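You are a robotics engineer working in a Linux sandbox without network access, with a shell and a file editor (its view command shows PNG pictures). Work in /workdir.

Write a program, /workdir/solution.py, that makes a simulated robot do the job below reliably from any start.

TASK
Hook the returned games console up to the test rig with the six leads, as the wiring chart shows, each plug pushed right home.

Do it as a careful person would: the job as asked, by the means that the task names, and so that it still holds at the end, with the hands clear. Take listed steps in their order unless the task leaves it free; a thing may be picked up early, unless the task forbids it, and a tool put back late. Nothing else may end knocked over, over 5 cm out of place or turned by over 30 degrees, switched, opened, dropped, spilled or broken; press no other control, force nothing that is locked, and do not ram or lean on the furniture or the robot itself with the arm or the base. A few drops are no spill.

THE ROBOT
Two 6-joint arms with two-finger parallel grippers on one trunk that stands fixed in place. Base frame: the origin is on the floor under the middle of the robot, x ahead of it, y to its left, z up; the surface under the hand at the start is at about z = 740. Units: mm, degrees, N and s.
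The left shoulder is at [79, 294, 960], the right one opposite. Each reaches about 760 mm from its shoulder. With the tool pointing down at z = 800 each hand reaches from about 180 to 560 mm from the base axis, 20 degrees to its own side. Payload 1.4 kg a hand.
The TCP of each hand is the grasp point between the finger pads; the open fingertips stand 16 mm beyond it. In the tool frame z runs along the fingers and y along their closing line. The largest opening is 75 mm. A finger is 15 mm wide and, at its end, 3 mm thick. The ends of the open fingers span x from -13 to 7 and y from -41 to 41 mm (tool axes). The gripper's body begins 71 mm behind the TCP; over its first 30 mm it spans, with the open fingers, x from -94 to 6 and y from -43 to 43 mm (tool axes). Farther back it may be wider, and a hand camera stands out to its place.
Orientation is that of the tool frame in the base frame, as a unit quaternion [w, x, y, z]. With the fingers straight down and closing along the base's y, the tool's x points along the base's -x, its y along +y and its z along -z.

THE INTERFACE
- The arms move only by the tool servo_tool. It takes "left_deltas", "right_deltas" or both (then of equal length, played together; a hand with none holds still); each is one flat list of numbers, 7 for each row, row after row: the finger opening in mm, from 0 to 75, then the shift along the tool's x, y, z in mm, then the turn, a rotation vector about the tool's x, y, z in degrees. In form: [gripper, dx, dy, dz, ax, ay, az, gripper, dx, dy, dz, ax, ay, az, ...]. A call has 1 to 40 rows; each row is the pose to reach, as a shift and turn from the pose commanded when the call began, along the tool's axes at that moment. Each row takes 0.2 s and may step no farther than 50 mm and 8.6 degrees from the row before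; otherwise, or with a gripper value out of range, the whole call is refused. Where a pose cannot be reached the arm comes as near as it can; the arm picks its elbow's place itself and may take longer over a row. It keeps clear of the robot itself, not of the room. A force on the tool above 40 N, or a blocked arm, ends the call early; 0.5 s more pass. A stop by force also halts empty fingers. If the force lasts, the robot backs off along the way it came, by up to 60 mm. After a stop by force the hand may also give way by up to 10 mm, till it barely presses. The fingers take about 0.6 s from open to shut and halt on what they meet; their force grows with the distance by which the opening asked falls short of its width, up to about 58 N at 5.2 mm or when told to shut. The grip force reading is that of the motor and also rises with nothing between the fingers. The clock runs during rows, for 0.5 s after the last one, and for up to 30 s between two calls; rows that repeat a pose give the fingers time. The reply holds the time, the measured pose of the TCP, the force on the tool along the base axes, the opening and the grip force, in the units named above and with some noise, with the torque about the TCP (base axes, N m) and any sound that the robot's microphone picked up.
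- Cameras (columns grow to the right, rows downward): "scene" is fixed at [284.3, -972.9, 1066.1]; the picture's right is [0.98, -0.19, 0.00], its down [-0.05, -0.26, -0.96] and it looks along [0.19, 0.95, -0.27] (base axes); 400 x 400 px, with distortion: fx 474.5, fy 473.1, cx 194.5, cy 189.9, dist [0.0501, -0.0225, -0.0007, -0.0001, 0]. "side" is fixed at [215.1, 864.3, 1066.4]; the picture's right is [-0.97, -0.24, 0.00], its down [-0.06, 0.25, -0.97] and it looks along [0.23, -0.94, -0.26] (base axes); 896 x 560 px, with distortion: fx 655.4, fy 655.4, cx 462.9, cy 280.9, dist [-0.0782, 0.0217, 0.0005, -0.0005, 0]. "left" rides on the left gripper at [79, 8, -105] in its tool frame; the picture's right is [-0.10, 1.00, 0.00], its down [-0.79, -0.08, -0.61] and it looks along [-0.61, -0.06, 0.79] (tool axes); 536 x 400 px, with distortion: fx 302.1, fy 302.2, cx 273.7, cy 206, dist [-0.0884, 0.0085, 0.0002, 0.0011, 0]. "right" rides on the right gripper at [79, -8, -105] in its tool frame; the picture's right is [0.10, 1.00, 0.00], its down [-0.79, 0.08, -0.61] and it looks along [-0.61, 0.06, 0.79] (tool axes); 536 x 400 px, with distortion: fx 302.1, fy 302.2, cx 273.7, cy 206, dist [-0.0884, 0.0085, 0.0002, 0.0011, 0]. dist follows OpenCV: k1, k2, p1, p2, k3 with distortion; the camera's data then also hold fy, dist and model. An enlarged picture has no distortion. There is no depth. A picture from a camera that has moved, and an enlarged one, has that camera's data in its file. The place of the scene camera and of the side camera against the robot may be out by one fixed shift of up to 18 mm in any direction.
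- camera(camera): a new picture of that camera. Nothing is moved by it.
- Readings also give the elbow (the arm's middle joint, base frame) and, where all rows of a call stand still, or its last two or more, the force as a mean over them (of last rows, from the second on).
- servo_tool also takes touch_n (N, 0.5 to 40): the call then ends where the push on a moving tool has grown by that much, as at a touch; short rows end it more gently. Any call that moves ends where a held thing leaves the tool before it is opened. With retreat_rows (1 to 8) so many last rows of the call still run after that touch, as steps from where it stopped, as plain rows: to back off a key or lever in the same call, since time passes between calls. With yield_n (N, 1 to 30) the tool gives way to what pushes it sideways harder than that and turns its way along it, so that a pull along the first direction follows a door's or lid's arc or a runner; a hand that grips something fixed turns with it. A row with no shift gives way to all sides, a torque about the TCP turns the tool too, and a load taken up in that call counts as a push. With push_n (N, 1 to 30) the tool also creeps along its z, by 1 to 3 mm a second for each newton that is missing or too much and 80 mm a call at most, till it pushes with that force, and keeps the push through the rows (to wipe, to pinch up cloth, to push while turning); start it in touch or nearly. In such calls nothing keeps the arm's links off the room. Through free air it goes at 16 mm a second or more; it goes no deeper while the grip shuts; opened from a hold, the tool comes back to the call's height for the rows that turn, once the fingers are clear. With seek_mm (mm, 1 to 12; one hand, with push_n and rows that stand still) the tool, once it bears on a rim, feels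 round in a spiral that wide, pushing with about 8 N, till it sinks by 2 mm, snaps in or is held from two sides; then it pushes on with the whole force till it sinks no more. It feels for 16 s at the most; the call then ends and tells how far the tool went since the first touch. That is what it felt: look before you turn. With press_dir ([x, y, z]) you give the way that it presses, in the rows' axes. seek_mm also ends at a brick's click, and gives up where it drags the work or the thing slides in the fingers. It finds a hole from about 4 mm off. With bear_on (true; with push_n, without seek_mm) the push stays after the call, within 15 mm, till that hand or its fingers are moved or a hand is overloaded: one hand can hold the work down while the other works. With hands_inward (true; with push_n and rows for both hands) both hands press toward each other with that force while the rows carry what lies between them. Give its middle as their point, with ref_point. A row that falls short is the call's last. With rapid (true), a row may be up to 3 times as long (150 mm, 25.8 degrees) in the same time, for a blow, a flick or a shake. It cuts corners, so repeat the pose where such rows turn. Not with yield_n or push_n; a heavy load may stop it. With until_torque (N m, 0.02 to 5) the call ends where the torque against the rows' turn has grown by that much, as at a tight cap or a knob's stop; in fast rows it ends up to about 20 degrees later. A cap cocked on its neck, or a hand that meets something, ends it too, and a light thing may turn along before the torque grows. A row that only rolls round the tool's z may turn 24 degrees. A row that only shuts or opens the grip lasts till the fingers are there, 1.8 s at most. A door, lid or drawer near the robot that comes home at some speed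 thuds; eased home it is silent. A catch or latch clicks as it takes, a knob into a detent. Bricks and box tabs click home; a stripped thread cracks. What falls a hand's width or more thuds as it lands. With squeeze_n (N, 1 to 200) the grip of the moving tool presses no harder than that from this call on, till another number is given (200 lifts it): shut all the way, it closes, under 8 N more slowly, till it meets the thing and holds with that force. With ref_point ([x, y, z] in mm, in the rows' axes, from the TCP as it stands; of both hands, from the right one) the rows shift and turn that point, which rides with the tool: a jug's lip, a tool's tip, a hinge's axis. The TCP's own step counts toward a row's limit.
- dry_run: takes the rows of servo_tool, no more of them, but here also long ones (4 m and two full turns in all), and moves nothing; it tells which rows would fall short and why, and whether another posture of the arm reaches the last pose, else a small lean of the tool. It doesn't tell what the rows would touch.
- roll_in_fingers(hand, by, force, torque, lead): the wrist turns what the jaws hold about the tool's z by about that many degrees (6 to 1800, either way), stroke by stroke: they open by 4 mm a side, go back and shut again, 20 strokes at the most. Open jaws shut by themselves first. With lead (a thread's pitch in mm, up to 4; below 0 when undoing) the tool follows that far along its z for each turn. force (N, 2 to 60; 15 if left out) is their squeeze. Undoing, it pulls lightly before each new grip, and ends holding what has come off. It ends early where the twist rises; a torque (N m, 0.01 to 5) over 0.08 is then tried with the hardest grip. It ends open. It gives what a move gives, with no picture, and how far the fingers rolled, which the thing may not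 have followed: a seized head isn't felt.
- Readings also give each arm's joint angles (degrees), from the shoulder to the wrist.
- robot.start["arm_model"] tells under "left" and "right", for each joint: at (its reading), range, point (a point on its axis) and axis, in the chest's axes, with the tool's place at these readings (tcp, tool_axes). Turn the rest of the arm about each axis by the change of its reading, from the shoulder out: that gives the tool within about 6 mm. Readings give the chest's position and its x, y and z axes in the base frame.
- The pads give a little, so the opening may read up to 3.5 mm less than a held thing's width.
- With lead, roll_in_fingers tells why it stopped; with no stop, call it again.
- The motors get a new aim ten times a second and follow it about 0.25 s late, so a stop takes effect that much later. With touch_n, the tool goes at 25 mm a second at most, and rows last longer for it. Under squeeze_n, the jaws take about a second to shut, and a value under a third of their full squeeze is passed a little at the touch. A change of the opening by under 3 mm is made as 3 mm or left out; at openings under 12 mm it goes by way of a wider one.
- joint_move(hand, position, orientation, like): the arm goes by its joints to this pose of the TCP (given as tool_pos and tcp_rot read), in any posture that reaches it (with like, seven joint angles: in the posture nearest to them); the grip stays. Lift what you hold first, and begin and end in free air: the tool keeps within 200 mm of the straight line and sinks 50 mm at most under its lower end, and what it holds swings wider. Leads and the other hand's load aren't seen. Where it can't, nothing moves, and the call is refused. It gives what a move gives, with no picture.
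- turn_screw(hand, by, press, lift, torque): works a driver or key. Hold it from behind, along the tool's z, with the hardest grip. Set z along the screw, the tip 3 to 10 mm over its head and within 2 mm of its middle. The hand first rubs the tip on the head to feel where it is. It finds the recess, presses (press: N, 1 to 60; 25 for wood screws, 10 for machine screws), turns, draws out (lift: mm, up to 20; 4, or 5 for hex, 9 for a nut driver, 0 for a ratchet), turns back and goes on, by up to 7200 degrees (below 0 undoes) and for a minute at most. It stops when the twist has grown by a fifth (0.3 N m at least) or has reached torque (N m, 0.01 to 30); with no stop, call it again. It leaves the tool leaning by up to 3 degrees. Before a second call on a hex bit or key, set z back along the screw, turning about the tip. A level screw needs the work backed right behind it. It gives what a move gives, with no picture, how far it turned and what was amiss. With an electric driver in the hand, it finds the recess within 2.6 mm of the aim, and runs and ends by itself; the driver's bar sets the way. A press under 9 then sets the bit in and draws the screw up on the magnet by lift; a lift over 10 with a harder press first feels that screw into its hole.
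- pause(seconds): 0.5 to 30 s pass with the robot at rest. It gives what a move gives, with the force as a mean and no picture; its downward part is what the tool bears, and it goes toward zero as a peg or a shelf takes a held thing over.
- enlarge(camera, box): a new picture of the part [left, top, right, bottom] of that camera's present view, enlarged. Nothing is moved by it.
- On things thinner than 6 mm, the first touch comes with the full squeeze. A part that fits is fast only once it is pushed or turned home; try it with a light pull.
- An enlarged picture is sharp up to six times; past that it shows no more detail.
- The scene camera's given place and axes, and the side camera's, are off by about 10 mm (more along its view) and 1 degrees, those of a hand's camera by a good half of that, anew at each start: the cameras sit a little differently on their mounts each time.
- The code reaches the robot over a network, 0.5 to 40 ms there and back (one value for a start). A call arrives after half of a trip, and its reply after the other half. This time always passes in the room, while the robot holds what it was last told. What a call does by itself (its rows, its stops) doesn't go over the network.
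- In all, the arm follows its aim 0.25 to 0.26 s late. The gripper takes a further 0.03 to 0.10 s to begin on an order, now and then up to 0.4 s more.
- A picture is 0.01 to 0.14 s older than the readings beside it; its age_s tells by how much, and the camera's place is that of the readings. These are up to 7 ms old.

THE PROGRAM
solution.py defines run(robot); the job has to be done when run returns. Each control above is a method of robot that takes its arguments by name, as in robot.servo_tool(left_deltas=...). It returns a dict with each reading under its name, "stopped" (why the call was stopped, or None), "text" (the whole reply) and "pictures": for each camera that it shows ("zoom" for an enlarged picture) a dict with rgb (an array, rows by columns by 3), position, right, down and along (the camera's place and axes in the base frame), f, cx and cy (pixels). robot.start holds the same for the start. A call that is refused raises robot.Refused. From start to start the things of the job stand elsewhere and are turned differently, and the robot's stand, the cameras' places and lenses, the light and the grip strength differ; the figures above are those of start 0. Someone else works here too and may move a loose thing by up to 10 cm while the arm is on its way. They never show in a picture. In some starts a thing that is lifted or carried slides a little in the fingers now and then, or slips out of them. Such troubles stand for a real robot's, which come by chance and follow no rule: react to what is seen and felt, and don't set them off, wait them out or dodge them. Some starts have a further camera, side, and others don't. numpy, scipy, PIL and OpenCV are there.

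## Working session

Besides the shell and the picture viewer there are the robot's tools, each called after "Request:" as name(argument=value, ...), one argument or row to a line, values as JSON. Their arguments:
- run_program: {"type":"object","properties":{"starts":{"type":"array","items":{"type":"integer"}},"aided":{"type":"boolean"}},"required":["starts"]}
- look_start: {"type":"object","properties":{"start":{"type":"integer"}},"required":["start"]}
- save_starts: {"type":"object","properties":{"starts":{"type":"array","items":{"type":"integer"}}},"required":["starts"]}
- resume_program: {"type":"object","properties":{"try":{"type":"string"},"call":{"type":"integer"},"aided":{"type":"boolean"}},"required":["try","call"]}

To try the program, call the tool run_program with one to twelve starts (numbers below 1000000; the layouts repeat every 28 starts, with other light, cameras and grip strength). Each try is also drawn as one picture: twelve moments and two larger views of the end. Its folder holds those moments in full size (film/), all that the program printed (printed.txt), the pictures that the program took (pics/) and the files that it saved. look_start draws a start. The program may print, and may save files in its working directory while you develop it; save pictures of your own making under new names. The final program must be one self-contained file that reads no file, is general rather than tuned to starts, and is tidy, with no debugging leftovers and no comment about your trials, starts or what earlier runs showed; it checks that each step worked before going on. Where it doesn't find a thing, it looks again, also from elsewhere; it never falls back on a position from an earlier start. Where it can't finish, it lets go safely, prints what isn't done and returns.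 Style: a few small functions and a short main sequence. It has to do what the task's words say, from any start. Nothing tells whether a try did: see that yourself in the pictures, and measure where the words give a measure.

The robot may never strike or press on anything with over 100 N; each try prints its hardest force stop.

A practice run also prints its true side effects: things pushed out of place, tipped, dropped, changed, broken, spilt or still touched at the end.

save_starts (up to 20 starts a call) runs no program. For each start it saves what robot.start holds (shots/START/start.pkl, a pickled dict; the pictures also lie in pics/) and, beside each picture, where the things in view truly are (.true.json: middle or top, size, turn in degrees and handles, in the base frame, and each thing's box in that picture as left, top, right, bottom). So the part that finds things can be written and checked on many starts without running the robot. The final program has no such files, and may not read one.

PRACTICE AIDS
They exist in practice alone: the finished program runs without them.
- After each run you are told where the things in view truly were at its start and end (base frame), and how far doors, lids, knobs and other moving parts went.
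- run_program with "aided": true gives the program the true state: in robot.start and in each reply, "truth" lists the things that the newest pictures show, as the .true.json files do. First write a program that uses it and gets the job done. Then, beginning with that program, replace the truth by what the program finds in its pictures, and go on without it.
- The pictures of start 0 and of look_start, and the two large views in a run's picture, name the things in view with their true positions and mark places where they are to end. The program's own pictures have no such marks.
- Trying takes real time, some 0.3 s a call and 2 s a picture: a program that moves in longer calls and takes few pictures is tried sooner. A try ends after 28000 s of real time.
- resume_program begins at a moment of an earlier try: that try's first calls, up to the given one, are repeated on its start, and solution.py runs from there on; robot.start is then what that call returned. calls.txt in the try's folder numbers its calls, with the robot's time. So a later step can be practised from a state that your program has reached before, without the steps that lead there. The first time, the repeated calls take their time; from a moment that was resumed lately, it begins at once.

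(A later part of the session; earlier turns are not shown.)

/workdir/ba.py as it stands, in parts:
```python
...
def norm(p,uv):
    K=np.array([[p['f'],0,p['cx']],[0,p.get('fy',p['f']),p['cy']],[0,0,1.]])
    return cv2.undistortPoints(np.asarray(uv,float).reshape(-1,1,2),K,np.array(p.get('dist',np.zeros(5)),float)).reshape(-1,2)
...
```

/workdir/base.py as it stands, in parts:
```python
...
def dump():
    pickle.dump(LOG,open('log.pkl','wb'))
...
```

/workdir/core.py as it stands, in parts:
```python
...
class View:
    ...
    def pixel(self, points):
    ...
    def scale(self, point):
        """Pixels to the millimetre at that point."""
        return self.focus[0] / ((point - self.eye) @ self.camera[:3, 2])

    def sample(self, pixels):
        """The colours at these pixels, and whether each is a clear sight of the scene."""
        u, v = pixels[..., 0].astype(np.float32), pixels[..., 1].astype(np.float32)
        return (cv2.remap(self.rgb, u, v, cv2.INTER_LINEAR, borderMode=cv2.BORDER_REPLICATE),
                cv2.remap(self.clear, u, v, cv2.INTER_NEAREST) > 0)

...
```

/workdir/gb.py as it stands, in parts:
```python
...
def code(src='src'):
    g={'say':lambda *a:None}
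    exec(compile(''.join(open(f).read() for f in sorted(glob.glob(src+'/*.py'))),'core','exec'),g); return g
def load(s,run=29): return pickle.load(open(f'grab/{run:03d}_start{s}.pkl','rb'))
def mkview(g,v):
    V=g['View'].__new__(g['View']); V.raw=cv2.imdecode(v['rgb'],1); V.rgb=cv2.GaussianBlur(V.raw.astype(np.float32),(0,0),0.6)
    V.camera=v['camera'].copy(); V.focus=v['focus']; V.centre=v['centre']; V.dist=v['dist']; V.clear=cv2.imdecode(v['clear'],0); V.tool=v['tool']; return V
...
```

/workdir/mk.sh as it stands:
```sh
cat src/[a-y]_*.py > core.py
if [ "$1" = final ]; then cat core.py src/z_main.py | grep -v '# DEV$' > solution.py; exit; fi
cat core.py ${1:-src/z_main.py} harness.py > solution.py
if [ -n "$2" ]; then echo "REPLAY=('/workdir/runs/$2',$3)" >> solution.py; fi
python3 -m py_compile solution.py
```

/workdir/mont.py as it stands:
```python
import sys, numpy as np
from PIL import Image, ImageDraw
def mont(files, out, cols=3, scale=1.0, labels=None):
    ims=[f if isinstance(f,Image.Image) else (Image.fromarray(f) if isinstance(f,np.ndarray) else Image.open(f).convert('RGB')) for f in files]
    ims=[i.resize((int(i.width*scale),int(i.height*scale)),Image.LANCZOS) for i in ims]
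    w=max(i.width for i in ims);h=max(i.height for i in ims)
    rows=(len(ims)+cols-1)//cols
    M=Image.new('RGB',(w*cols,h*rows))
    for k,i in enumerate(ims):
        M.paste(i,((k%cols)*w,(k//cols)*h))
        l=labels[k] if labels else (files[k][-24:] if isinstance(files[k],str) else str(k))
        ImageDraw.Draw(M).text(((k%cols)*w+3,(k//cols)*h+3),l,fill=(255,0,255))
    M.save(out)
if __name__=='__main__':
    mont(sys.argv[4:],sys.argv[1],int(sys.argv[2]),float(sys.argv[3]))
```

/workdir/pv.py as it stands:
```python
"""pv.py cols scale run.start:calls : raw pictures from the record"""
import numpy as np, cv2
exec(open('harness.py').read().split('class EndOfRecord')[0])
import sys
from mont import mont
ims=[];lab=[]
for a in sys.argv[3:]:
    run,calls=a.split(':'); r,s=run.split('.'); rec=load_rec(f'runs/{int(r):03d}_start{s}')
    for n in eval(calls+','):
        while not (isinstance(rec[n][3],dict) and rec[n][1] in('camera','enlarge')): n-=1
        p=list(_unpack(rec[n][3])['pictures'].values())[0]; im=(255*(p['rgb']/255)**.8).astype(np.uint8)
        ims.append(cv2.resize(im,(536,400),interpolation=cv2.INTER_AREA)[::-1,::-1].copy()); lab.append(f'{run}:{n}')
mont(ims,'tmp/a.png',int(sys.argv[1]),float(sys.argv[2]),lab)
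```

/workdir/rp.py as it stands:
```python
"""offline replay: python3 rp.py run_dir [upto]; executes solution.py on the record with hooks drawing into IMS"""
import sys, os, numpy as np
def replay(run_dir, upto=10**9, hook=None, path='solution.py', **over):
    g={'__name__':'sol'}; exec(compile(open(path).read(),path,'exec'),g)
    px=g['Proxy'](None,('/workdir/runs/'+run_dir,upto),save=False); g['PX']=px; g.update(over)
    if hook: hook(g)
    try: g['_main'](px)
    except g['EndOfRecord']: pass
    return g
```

Request:
run_program(
  starts=[52,55],
  aided=true,
)

```text
start 52: the program ran to its end; ended at 52 s after 52 calls; force stops 0; side effects: none; picture: runs/036_start52/film.png
truly, at the start (base frame, mm): black lead middle [363.0, 206.0, 742.0]; black plug middle [333.0, 412.0, 746.0], turned 8.0 degrees; black plug middle [392.0, -1.0, 746.0], turned -172.0 degrees; red lead middle [494.0, 201.0, 742.0]; red plug middle [507.0, 408.0, 746.0], turned -4.0 degrees; red plug middle [480.0, -6.0, 746.0], turned 176.0 degrees; green lead middle [441.0, 250.0, 743.0]; green plug middle [433.0, 418.0, 746.0], turned 3.0 degrees; green plug middle [449.0, 83.0, 746.0], turned -177.0 degrees; white lead middle [445.0, -288.0, 742.0]; white plug middle [445.0, -124.0, 745.0], turned 0.0 degrees; white plug middle [445.0, -451.0, 745.0], turned -180.0 degrees; blue lead middle [480.0, -288.0, 742.0]; blue plug middle [480.0, -79.0, 745.0], turned 0.0 degrees; blue plug middle [480.0, -496.0, 745.0], turned -180.0 degrees; yellow lead middle [323.0, -212.0, 742.0]
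truly, at the end (base frame, mm): black lead middle [363.0, 206.0, 742.0]; black plug middle [333.0, 412.0, 746.0], turned 8.0 degrees; black plug middle [392.0, -1.0, 746.0], turned -172.0 degrees; red lead middle [494.0, 201.0, 742.0]; red plug middle [507.0, 408.0, 746.0], turned -4.0 degrees; red plug middle [480.0, -6.0, 746.0], turned 176.0 degrees; green lead middle [441.0, 250.0, 743.0]; green plug middle [433.0, 418.0, 746.0], turned 3.0 degrees; green plug middle [449.0, 83.0, 746.0], turned -177.0 degrees; white lead middle [445.0, -288.0, 742.0]; white plug middle [445.0, -124.0, 745.0], turned 0.0 degrees; white plug middle [445.0, -451.0, 745.0], turned -180.0 degrees; blue lead middle [480.0, -288.0, 742.0]; blue plug middle [480.0, -79.0, 745.0], turned 0.0 degrees; blue plug middle [480.0, -496.0, 745.0], turned -180.0 degrees; yellow lead middle [323.0, -212.0, 742.0]
[53 52s] seated? budget

start 55: the program ran to its end; ended at 52 s after 52 calls; force stops 0; side effects: none; picture: runs/036_start55/film.png
truly, at the start (base frame, mm): black lead middle [302.0, 130.0, 742.0]; black plug middle [311.0, 338.0, 746.0], turned -2.0 degrees; black plug middle [294.0, -79.0, 746.0], turned 179.0 degrees; red lead middle [494.0, 233.0, 742.0]; red plug middle [495.0, 441.0, 746.0], turned 0.0 degrees; red plug middle [493.0, 26.0, 746.0], turned 180.0 degrees; green lead middle [363.0, 131.0, 743.0]; green plug middle [379.0, 299.0, 746.0], turned -5.0 degrees; green plug middle [348.0, -36.0, 746.0], turned 175.0 degrees; white lead middle [445.0, -288.0, 742.0]; white plug middle [445.0, -125.0, 745.0], turned 0.0 degrees; white plug middle [445.0, -451.0, 745.0], turned 180.0 degrees; blue lead middle [494.0, -329.0, 742.0];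 blue plug middle [490.0, -120.0, 745.0], turned 1.0 degrees; blue plug middle [498.0, -537.0, 745.0], turned -179.0 degrees; yellow lead middle [339.0, -189.0, 742.0]
truly, at the end (base frame, mm): black lead middle [302.0, 130.0, 742.0]; black plug middle [311.0, 338.0, 746.0], turned -2.0 degrees; black plug middle [294.0, -79.0, 746.0], turned 179.0 degrees; red lead middle [494.0, 233.0, 742.0]; red plug middle [495.0, 441.0, 746.0], turned 0.0 degrees; red plug middle [493.0, 26.0, 746.0], turned 180.0 degrees; green lead middle [363.0, 131.0, 743.0]; green plug middle [379.0, 299.0, 746.0], turned -5.0 degrees; green plug middle [348.0, -36.0, 746.0], turned 175.0 degrees; white lead middle [445.0, -288.0, 742.0]; white plug middle [445.0, -125.0, 745.0], turned 0.0 degrees; white plug middle [445.0, -451.0, 745.0], turned 180.0 degrees; blue lead middle [494.0, -329.0, 742.0]; blue plug middle [490.0, -120.0, 745.0], turned 1.0 degrees; blue plug middle [498.0, -537.0, 745.0], turned -179.0 degrees; yellow lead middle [339.0, -189.0, 742.0]
[53 52s] seated? budget
```

```bash
cd /workdir && sh mk.sh && (python3 t57.py runs/035_start[23]* runs/036* > tmp/l1.txt 2>&1 &) ; python3 t57.py runs/035_start4* >/dev/null; sleep 15
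cat > t58.py <<'E'
"""bench maps per layout"""
from gb import *
g=code()
def bmap(views,y0,y1,step=1.0):
    ys,xs=np.meshgrid(np.arange(y1,y0,-step),np.arange(560,220,-step))
    P=np.stack([xs,ys,0*xs+743],-1); out=np.zeros(xs.shape+(3,)); best=np.full(xs.shape,1e9)
    for v in views:
        c,s=v.sample(v.pixel(P)); d=np.linalg.norm(P-v.eye,axis=-1)+1e6*~s
        out[d<best]=c[d<best]; best=np.minimum(best,d)
    return np.uint8(255*(out/255)**.8)
if __name__=='__main__':
    fs={int(f.split('start')[1][:-5])%28:f for f in sorted(glob.glob('grab/*.look'))}
    ims=[];lab=[]
    for k in map(int,sys.argv[1:]):
        o=pickle.load(open(fs[k],'rb')); m=int(o['left']['faces']['rig'][1])
        im=np.hstack([bmap([mkview(g,v) for v in o['views']['left']],m,m+540),bmap([mkview(g,v) for v in o['views']['right']],m-540,m)])
        ims.append(im); lab.append(f"{k} "+' '.join(o['order']))
    mont(ims,'tmp/a.png',2,0.8,lab)
E
python3 t58.py 0 1 2 3 4 5 6 7 8 9 10 11 12 13
```

```text
Traceback (most recent call last):
  File "/workdir/t58.py", line 15, in <module>
    o=pickle.load(open(fs[k],'rb')); m=int(o['left']['faces']['rig'][1])
                       ~~^^^
KeyError: 0
```

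View /workdir/tmp/a.png

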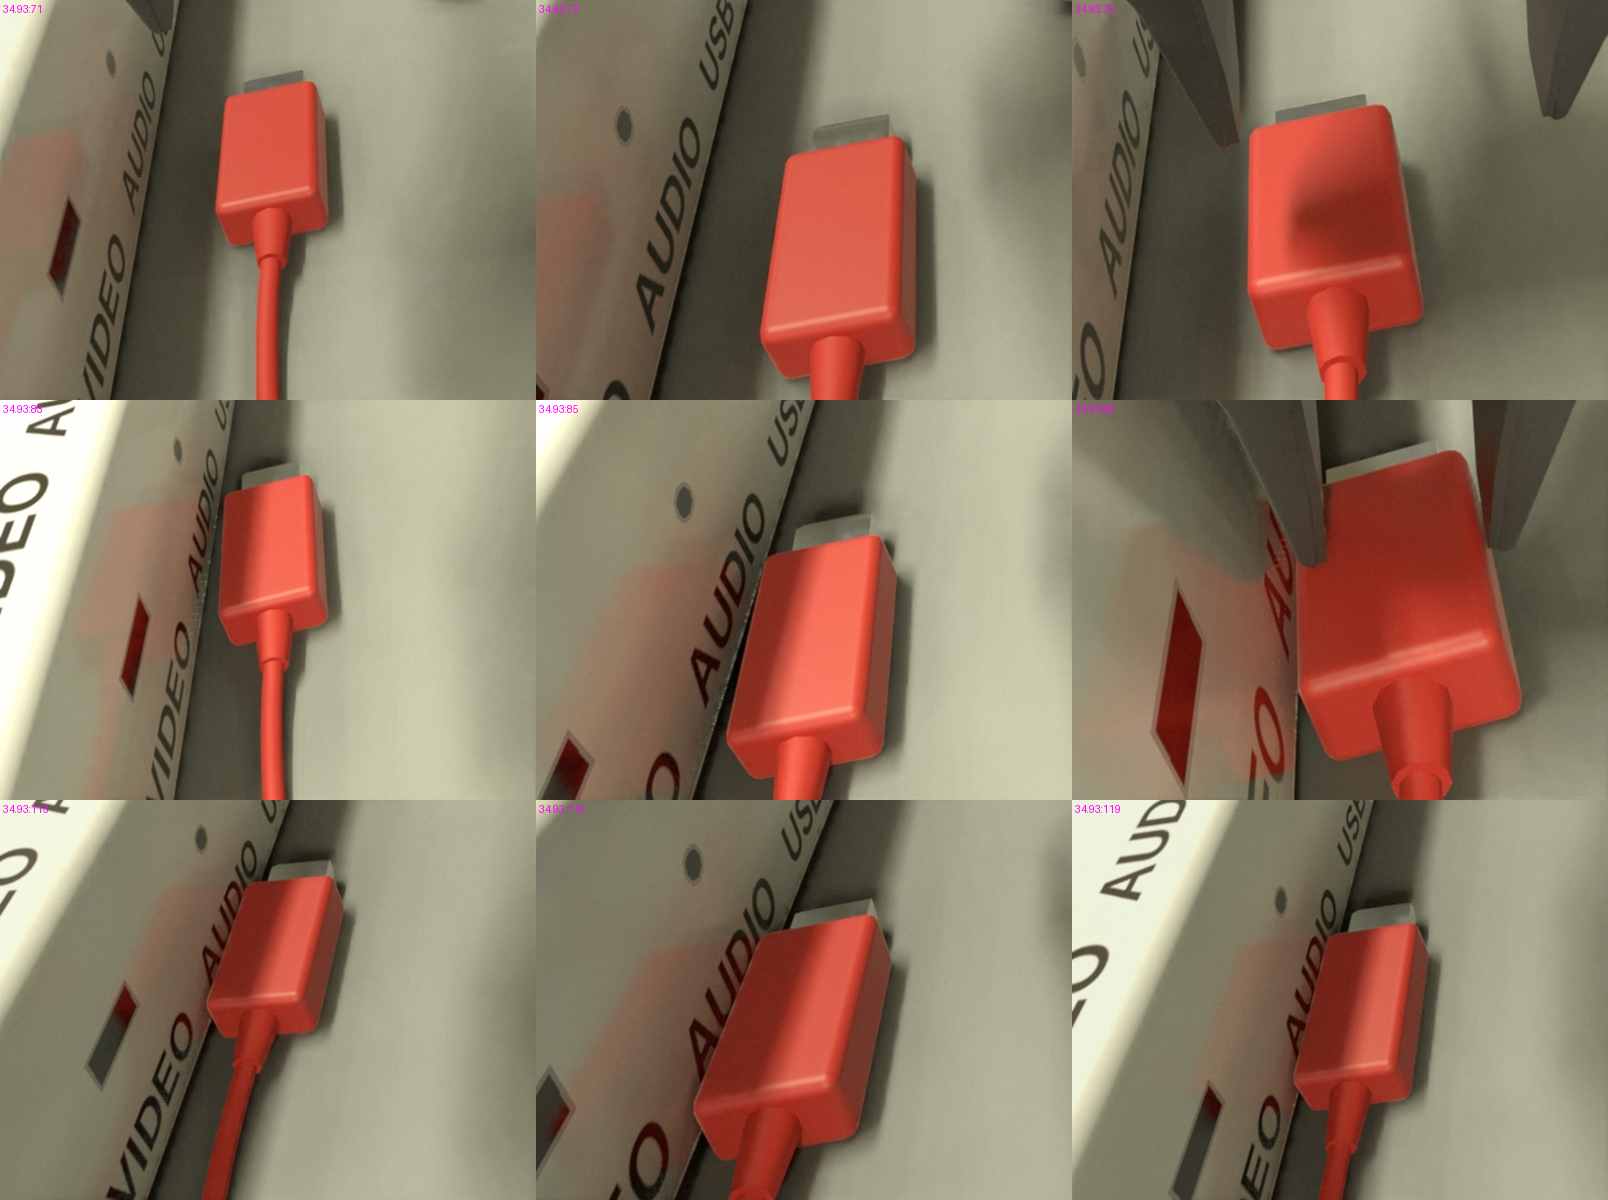

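```bash
cd /workdir; cat tmp/l1.txt; ls grab/*.look | tr '\n' ' '; cat runs/035_start28/log.txt | tail -5 | cut -c1-200
```

```text
035_start29 ['red', 'green', 'black', 'white', 'blue', 'yellow']
035_start32 ['green', 'red', 'white', 'blue', 'yellow', 'black']
035_start33 ['green', 'red', 'black', 'yellow', 'white', 'blue']
035_start34 ['red', 'green', 'black', 'white', 'blue', 'yellow']
035_start36 ['blue', 'green', 'red', 'black', 'yellow', 'white']
036_start52 ['blue', 'white', 'red', 'green', 'black', 'yellow']
036_start55 ['green', 'red', 'black', 'white', 'blue', 'yellow']
grab/029_start37.look grab/029_start53.look grab/029_start58.look grab/029_start59.look grab/029_start63.look grab/029_start66.look grab/029_start67.look grab/029_start69.look grab/029_start71.look grab/029_start73.look grab/029_start77.look grab/029_start78.look grab/034_start101.look grab/034_start107.look grab/034_start110.look grab/034_start66.look grab/034_start67.look grab/034_start69.look grab/034_start77.look grab/034_start86.look grab/034_start87.look grab/034_start93.look grab/034_start95.look grab/034_start99.look grab/035_start29.look grab/035_start32.look grab/035_start33.look grab/035_start34.look grab/035_start36.look grab/035_start42.look grab/035_start44.look grab/035_start46.look grab/035_start47.look grab/035_start48.look grab/036_start52.look grab/036_start55.look [32 59s] green [(3.4, 385, 24, -90), (2.74, 381, 381, 89), (2.3, 376, 194, -90), (1.02, 371, 258, 109)]
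[39 68s] camera roll 0.26 [-2.6 4.6 0.3]
[41 70s] rig face [537.3 -355.4 778.5 2.1 -2.3 -0.7] 27
[43 72s] console face [531.1 -107.1 775.6 3. 0.4 -0.1] 24
[53 80s] seated? budget
```

```bash
cd /workdir && grep face runs/035_start28/log.txt runs/035_start40/log.txt | cut -c1-200; python3 t58.py 1 2 3 4 5 6 7 8 9 10 11 13 14 15
```

```text
runs/035_start28/log.txt:[12 11s] rig face [536.5 261.3 777. 0.1 -1. 0.4] 29
runs/035_start28/log.txt:[14 14s] console face [529.3 16.8 776.5 -1.2 1.2 1.3] 13
runs/035_start28/log.txt:[16 23s] console face [527. 17.6 776.5 -1.3 1.8 1.6] 14
runs/035_start28/log.txt:[18 32s] console face [529.1 18.7 778.9 -0.9 0.2 1.5] 14
runs/035_start28/log.txt:[20 42s] console face [527.7 16.7 777.5 -1.5 1.4 1.2] 15
runs/035_start28/log.txt:[41 70s] rig face [537.3 -355.4 778.5 2.1 -2.3 -0.7] 27
runs/035_start28/log.txt:[43 72s] console face [531.1 -107.1 775.6 3. 0.4 -0.1] 24
runs/035_start40/log.txt:[12 10s] rig face [534.3 264.6 774.4 -0.6 -0.8 2. ] 29
runs/035_start40/log.txt:[14 13s] console face [522.5 21.2 775.1 -1.4 1.6 1.7] 15
runs/035_start40/log.txt:[35 41s] rig face [538. -357.8 784.8 3.5 -4.5 -3. ] 25
runs/035_start40/log.txt:[37 44s] console face [523.1 -101.2 781.7 6.3 -0.3 -3.3] 13
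runs/035_start40/log.txt:[39 52s] console face [515.5 -98.5 770.4 7. 0.4 -3.6] 14
runs/035_start40/log.txt:[41 60s] console face [531.3 -105.6 793. 5.6 -1.8 -3. ] 11
runs/035_start40/log.txt:[43 68s] console face [518.7 -100.6 776.7 7. 0.9 -3. ] 12
runs/035_start40/log.txt:[45 76s] console face [528.7 -103.8 785.6 6. -1. -3.2] 17
```

View /workdir/tmp/a.png

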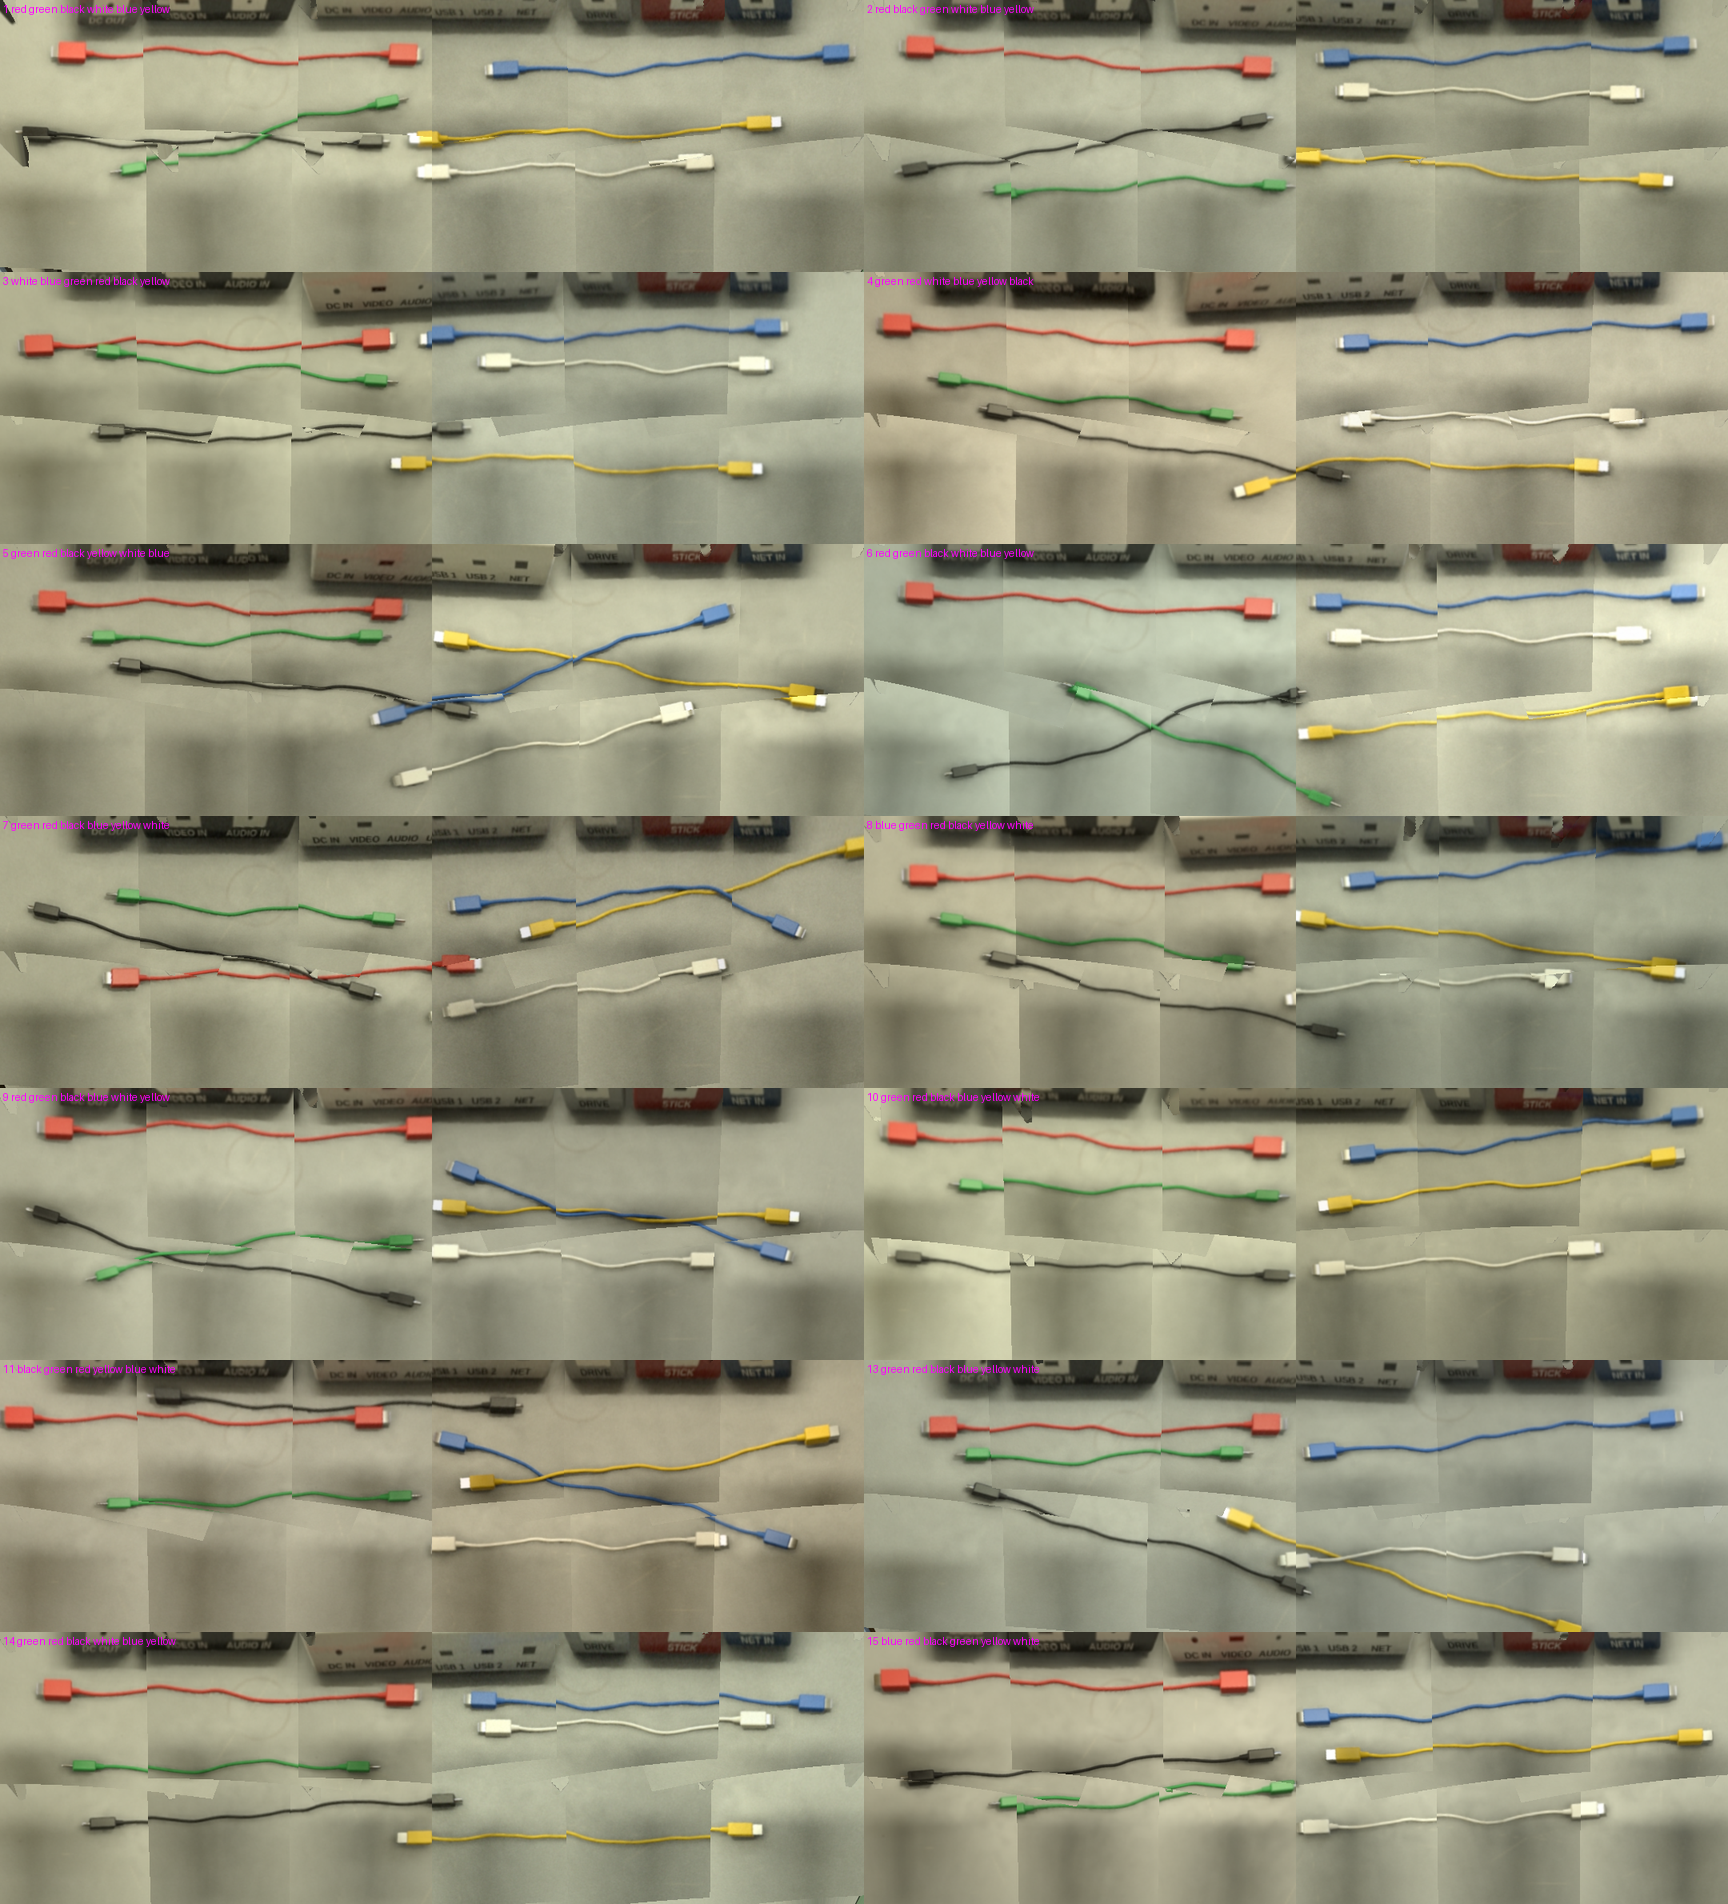

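```bash
cd /workdir && python3 t58.py 16 17 18 19 20 21 22 23 24 25 26 27; cp tmp/a.png tmp/b.png; python3 pv.py 3 1 35.28:14,16,43 35.40:14,37,45
```

```text
(no output)
```

View /workdir/tmp/b.png

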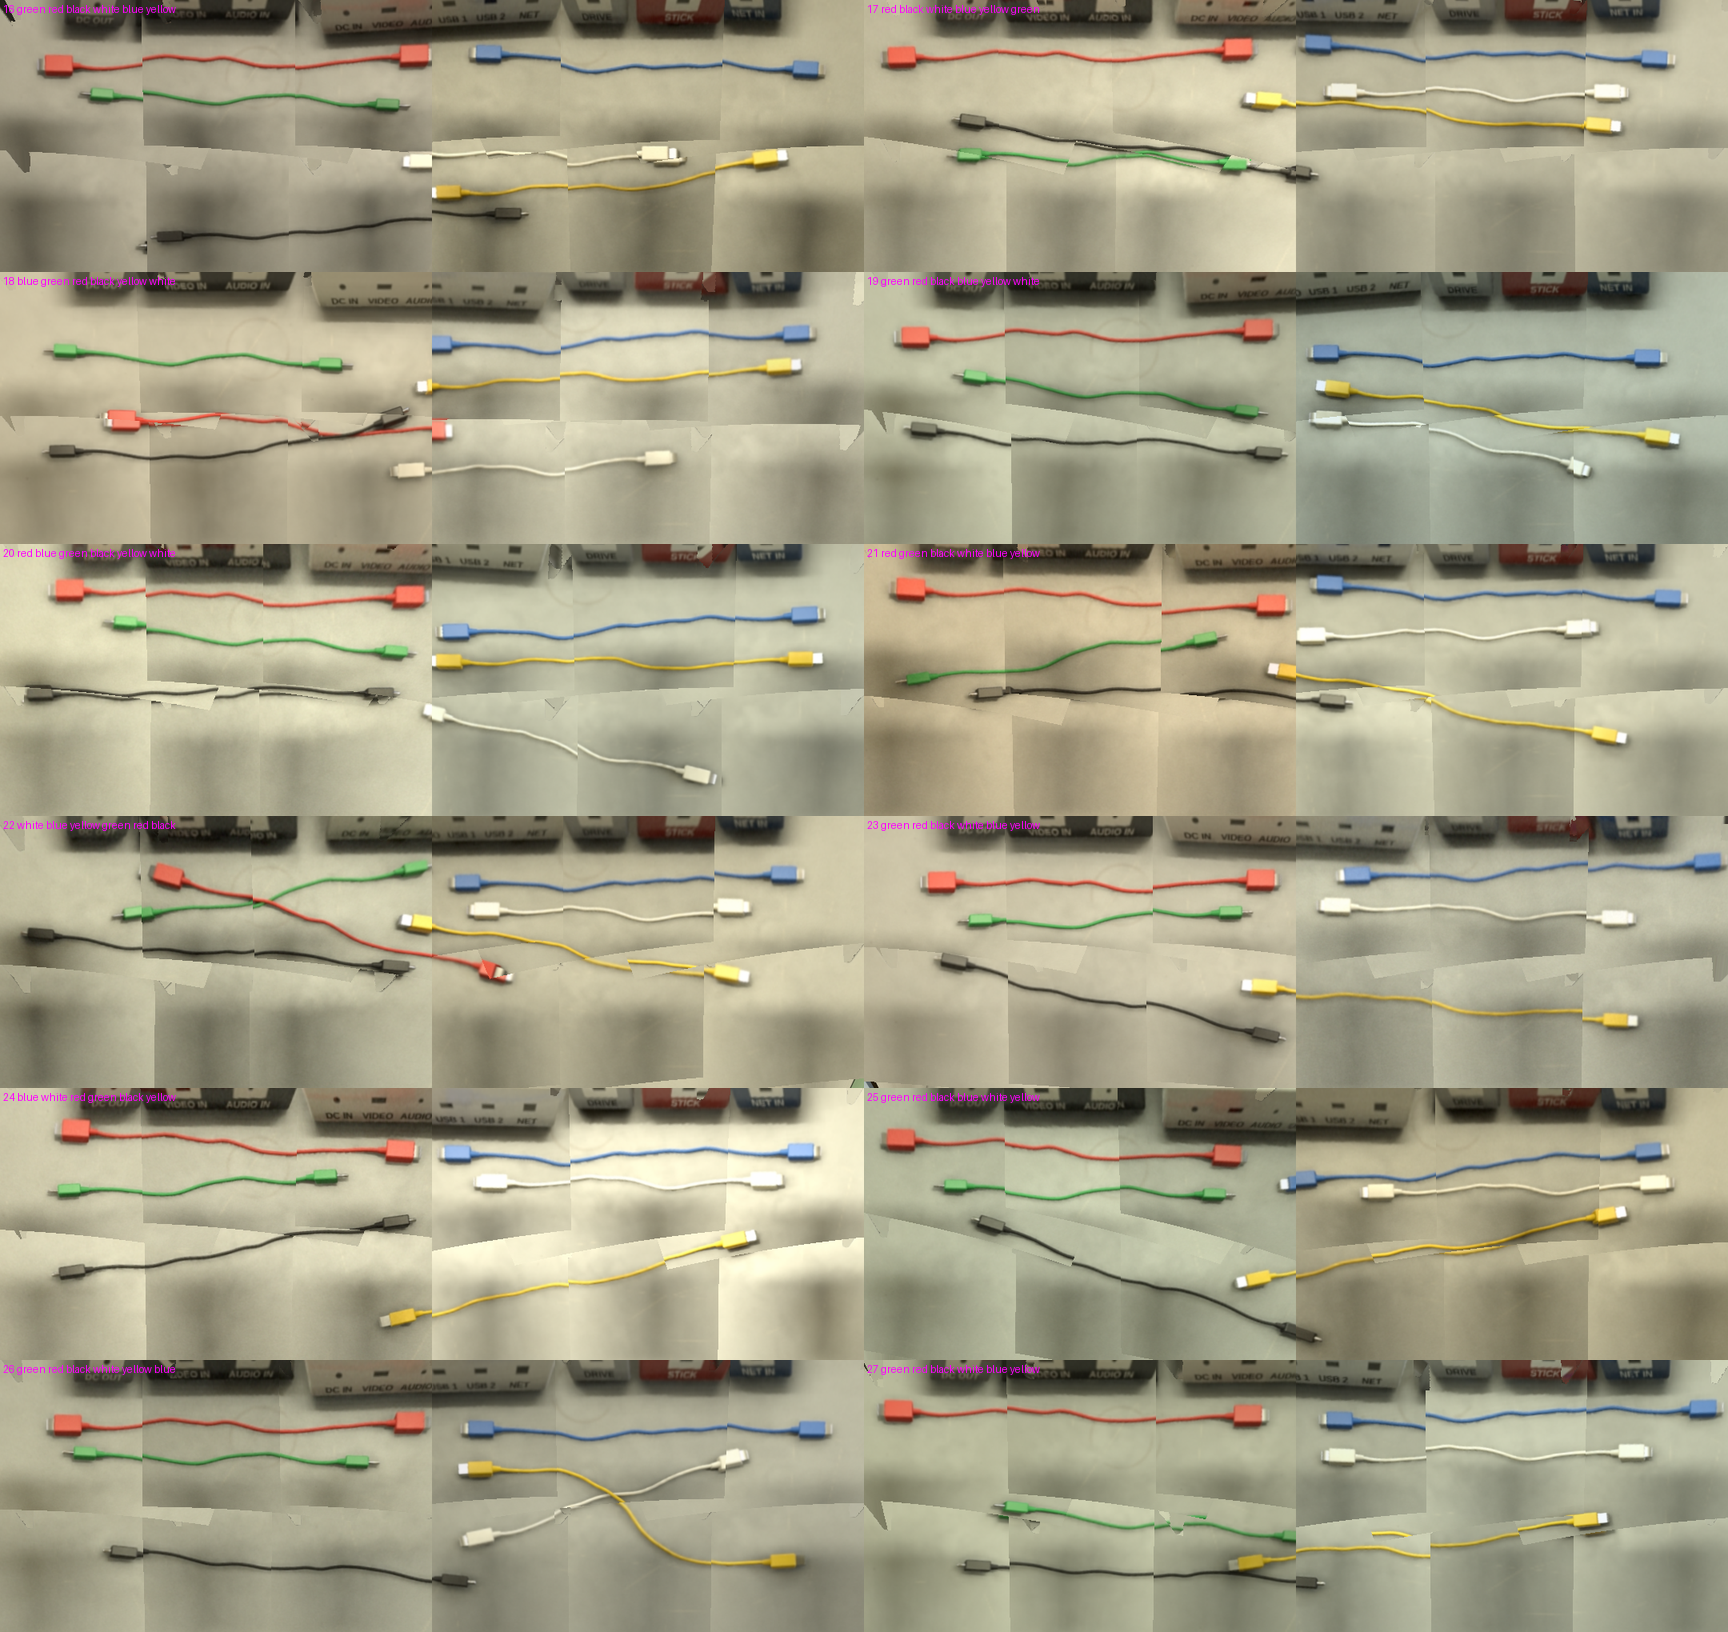

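View /workdir/tmp/a.png

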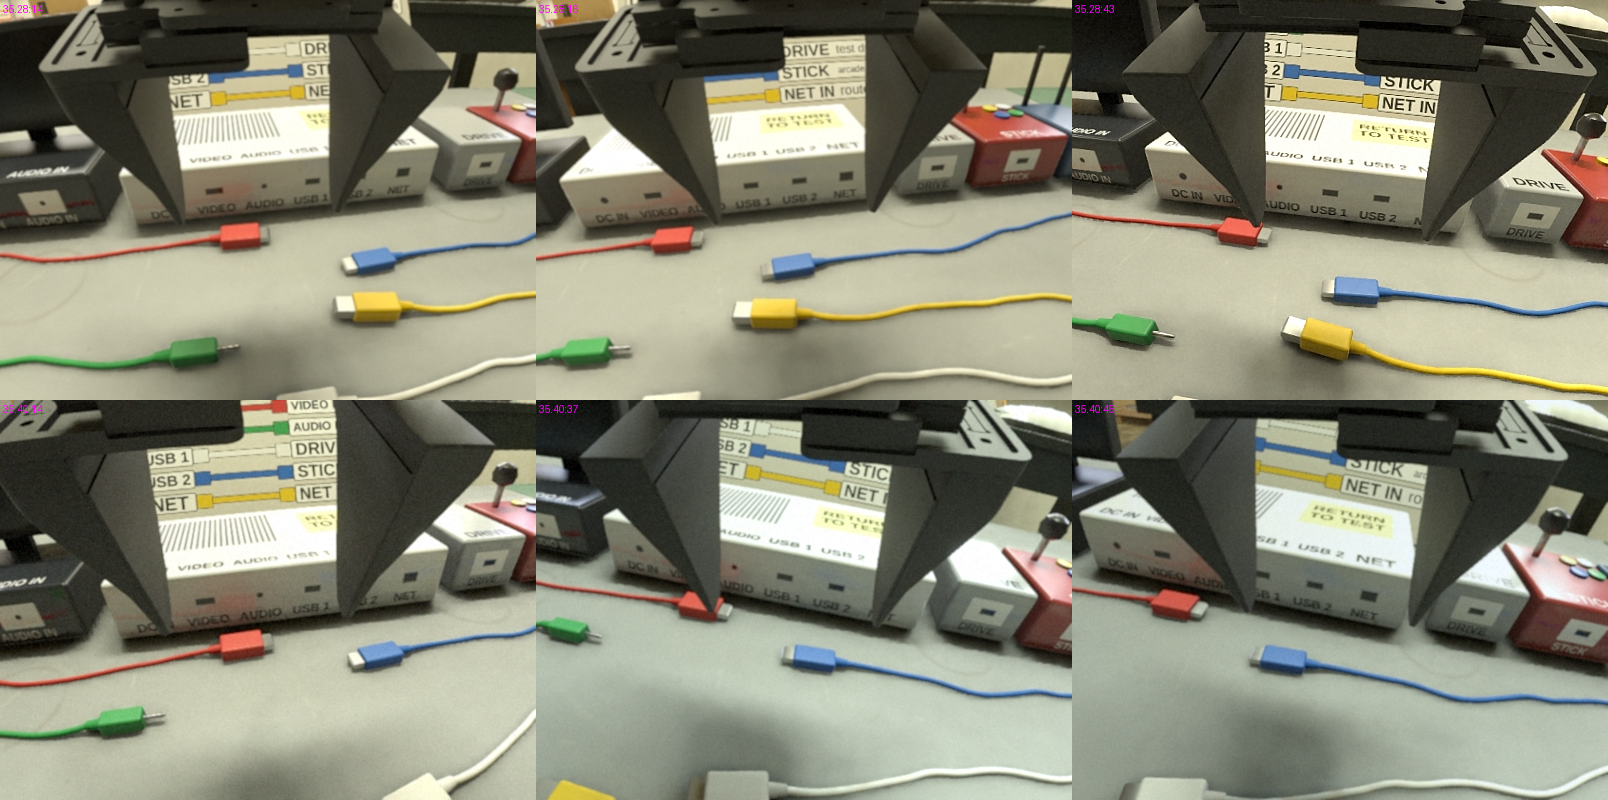

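```bash
cd /workdir && cat > t59.py <<'E'
import sys,numpy as np,pickle,cv2,os
from rp import replay
OUT=[]
for d in sys.argv[1:]:
    def hook(g):
        V=g['View']; init=V.__init__
        def __init__(self,p): init(self,p); self.raw=p['rgb']
        V.__init__=__init__
        ss=g['search_socket']
        def search_socket(v,socket,guess):
            r=ss(v,socket,guess)
            OUT.append(dict(run=os.path.basename(d),n=g['PX'].n,label=socket.label,guess=guess,res=r,view=dict(rgb=cv2.imencode('.png',v.raw)[1],camera=v.camera.copy(),focus=v.focus,centre=v.centre,dist=v.dist,clear=cv2.imencode('.png',v.clear)[1],tool=v.tool)))
            return r
        g['search_socket']=search_socket
        g['loose_plugs']=lambda *a:[]
    replay(os.path.basename(d),47,hook)
pickle.dump(OUT,open('grab/faces.pkl','wb'))
E
python3 t59.py runs/035_start* runs/034_start* runs/029_start*
cat > t60.py <<'E'
from gb import *
g=code(); O=pickle.load(open('grab/faces.pkl','rb'))
print([e['res'][1].item() for e in O if e['label'] in('VIDEO','USB 2')])
print([e['res'][1].item() for e in O if e['label'] not in('VIDEO','USB 2')])
for e in O:
    if e['res'][1]<16:
        v=mkview(g,e['view']); s=[s for s in g['SOCKETS'] if s.label==e['label']][0]; fr=e['res'][0]
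        out=[]
        for o in g['SOCKETS']:
            if o.face==s.face:
                out.append(o.label+':')
                for m in g['marks'](o):
                    r=g['match_mark'](v,fr@g['pose']((0,o.y-s.y,0)),o,m,2,0.3)
                    out.append('-' if r is None else '%.1f,%.1f,%.2f'%r)
        print(e['run'],e['n'],e['res'][1],v.focus,v.scale(fr[:3,3]).round(2),' '.join(out))
E
python3 t60.py
```

```text
[13, 14, 14, 15, 24, 22, 25, 18, 23, 32, 28, 26, 23, 19, 17, 15, 13, 14, 11, 12, 17, 29, 27, 18, 18, 29, 24, 22, 30, 32, 25, 26, 27, 30, 20, 29, 28, 18, 24, 17, 25, 28, 26, 22, 24, 26, 26, 30, 27, 23, 28, 20, 23, 27, 26, 23, 27, 29, 23, 27, 24, 30, 29, 28, 26, 17, 24, 16, 24, 28, 27, 25, 24, 17, 25, 20, 23, 20, 22]
[29, 27, 28, 27, 23, 26, 25, 27, 29, 26, 31, 21, 29, 25, 31, 26, 31, 26, 19, 20, 30, 26, 24, 26, 20, 26, 30, 22, 30, 26, 8, 15, 25, 30, 27, 28, 27, 30, 26, 30, 25, 32, 22, 31, 25, 33, 28, 31, 27, 31, 25, 24, 22, 30, 28, 31, 26, 33, 27, 8, 18, 25, 27, 27, 29, 27, 32, 26, 23, 26, 30, 26, 19, 25]
035_start28 14 13 [302.1 302.2] 1.09 DC IN: - - - - - VIDEO: -0.1,-0.3,0.97 - - - - - AUDIO: 0.1,-0.2,0.97 -0.1,0.0,0.64 - - 0.1,-0.5,0.63 0.4,-0.2,0.70 USB 1: -0.2,-0.3,0.99 - 0.1,-0.2,0.71 - - 0.2,-0.0,0.63 USB 2: - - 0.2,0.1,0.70 - - - NET: -0.4,-0.3,0.98 0.3,0.0,0.65 0.3,-0.1,0.69 0.3,-0.2,0.79
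035_start28 16 14 [302.1 302.2] 1.09 DC IN: 0.4,-0.2,0.98 - - - -0.2,0.0,0.67 VIDEO: 0.1,-0.3,0.98 - - - - - AUDIO: - - - - - - USB 1: 0.1,-0.2,0.98 - -0.0,-0.1,0.65 0.1,-0.2,0.63 - -0.1,-0.2,0.63 USB 2: -0.0,-0.2,0.99 0.0,0.3,0.67 0.0,-0.0,0.75 0.2,-0.2,0.69 - 0.0,0.0,0.64 NET: -0.2,-0.3,0.99 - - 0.2,-0.1,0.71
035_start28 18 14 [302.1 302.2] 1.06 DC IN: -0.0,-0.2,0.98 -0.0,-0.3,0.77 -0.1,0.1,0.70 -0.0,0.2,0.69 0.2,0.1,0.68 VIDEO: -0.2,-0.4,0.98 - - - - - AUDIO: - 0.0,-0.0,0.64 - - - - USB 1: -0.3,-0.2,0.98 - 0.1,-0.4,0.67 - - - USB 2: -0.4,-0.2,0.98 - 0.2,-0.3,0.63 - - - NET: -0.6,-0.2,0.98 - 0.2,-0.4,0.67 0.1,-0.6,0.74
035_start28 20 15 [302.1 302.2] 0.97 DC IN: - - -0.2,0.3,0.63 -0.2,0.1,0.66 0.3,-0.1,0.70 VIDEO: - - - - - - AUDIO: 0.1,-0.3,0.97 -0.2,0.1,0.72 -0.1,-0.2,0.63 - -0.2,-0.1,0.62 0.1,0.2,0.73 USB 1: -0.1,-0.2,0.99 - 0.2,-0.1,0.66 - - 0.0,-0.1,0.69 USB 2: -0.2,-0.1,0.99 - 0.2,-0.1,0.67 0.7,-0.3,0.64 - 0.1,-0.1,0.70 NET: - - - -
035_start40 14 15 [302.1 302.2] 1.19 DC IN: - - - - 0.2,0.0,0.64 VIDEO: 0.0,-0.3,0.97 -0.5,0.1,0.62 - - - - AUDIO: 0.0,-0.4,0.96 -0.1,0.0,0.69 - - 0.0,-0.1,0.62 0.1,-0.0,0.65 USB 1: -0.2,-0.2,0.98 - 0.1,0.0,0.64 - - 0.1,-0.2,0.67 USB 2: - 0.3,0.1,0.65 0.0,-0.1,0.75 - - - NET: -0.4,-0.3,0.98 - 0.2,-0.3,0.63 0.3,-0.7,0.76
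035_start40 37 13 [302.1 302.2] 1.15 DC IN: 0.4,-0.2,0.96 -0.7,-0.1,0.67 - - - VIDEO: - - - - - - AUDIO: 0.3,-0.4,0.96 -0.3,0.3,0.70 - - - - USB 1: 0.1,-0.3,0.98 - -0.0,-0.3,0.65 - - -0.1,0.0,0.64 USB 2: -0.1,-0.2,0.98 0.0,0.2,0.64 -0.0,-0.0,0.75 0.2,-0.2,0.63 - -0.1,-0.3,0.64 NET: - 0.6,-0.2,0.66 - -
035_start40 39 14 [302.1 302.2] 1.15 DC IN: 0.2,-0.3,0.98 - - - - VIDEO: -0.1,-0.2,0.98 - - - - - AUDIO: 0.0,-0.4,0.95 -0.1,0.1,0.68 - - -0.1,-0.1,0.66 0.1,0.0,0.72 USB 1: - - - - -0.4,-0.1,0.63 0.1,-0.1,0.67 USB 2: -0.2,-0.2,0.98 0.2,0.2,0.63 0.2,0.1,0.70 - - 0.0,-0.3,0.67 NET: -0.4,-0.3,0.98 - - 0.4,-0.4,0.70
035_start40 41 11 [302.1 302.2] 1.1 DC IN: 0.5,-0.3,0.97 - - - - VIDEO: 0.4,-0.2,0.98 - - - - - AUDIO: 0.6,-0.5,0.89 -0.2,0.4,0.79 -0.1,0.1,0.72 -0.4,-0.1,0.65 -0.4,-0.4,0.62 -0.1,-0.1,0.65 USB 1: - - - - - - USB 2: 0.1,-0.3,0.98 - -0.1,-0.2,0.70 - - - NET: 0.1,-0.2,0.99 - - 0.1,-0.6,0.73
035_start40 43 12 [302.1 302.2] 1.02 DC IN: - - - - - VIDEO: 0.1,-0.2,0.98 - - - - - AUDIO: 0.3,-0.5,0.93 -0.2,0.2,0.69 -0.1,0.3,0.67 - -0.2,-0.0,0.67 0.2,-0.1,0.62 USB 1: -0.1,-0.2,0.99 - 0.1,-0.1,0.68 - - -0.1,-0.1,0.63 USB 2: - - - - - - NET: -0.2,-0.2,0.96 - 0.2,-0.1,0.65 0.1,-0.3,0.70
034_start66 12 8 [302.1 302.2] 1.22 DC OUT: - - - - - - - - - - - VIDEO IN: - -0.5,0.9,0.88 -0.5,0.7,0.84 -0.5,0.4,0.72 - - - 0.2,0.6,0.70 0.1,0.0,0.99 0.0,-0.0,0.99 -0.0,-0.2,0.98 0.0,-0.0,0.99 AUDIO IN: - - - - - - - - - - - - DRIVE: - - - - - - - - - - STICK: - - - - - - - - - - NET IN: - - - - - - - - - -
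034_start66 14 15 [302.1 302.2] 1.17 DC OUT: - - - - - - - - - - - VIDEO IN: 0.3,-0.4,0.98 -0.2,0.5,0.83 -0.1,0.3,0.76 -0.2,0.1,0.71 0.1,0.1,0.68 0.1,0.2,0.68 0.2,0.1,0.70 0.4,0.3,0.78 0.2,-0.3,0.98 -0.1,0.4,0.99 -0.1,-0.3,0.97 -0.0,0.1,0.99 AUDIO IN: - - - - - -0.1,0.4,0.71 0.1,0.6,0.73 0.2,0.7,0.88 - - -0.2,-0.1,0.98 0.5,-1.5,0.96 DRIVE: - - - - - - - - - - STICK: - - - - - - - - - - NET IN: - - - - - - - - - -
029_start66 12 8 [302.1 302.2] 1.22 DC OUT: - - - - - - - - - - - VIDEO IN: - -0.5,0.7,0.88 -0.4,0.5,0.85 -0.5,0.4,0.73 - - - 0.1,0.6,0.69 0.2,-0.0,0.99 -0.0,-0.0,0.99 0.0,-0.2,0.98 -0.0,0.1,0.99 AUDIO IN: - - - - - - - - - - - - DRIVE: - - - - - - - - - - STICK: - - - - - - - - - - NET IN: - - - - - - - - - -
```

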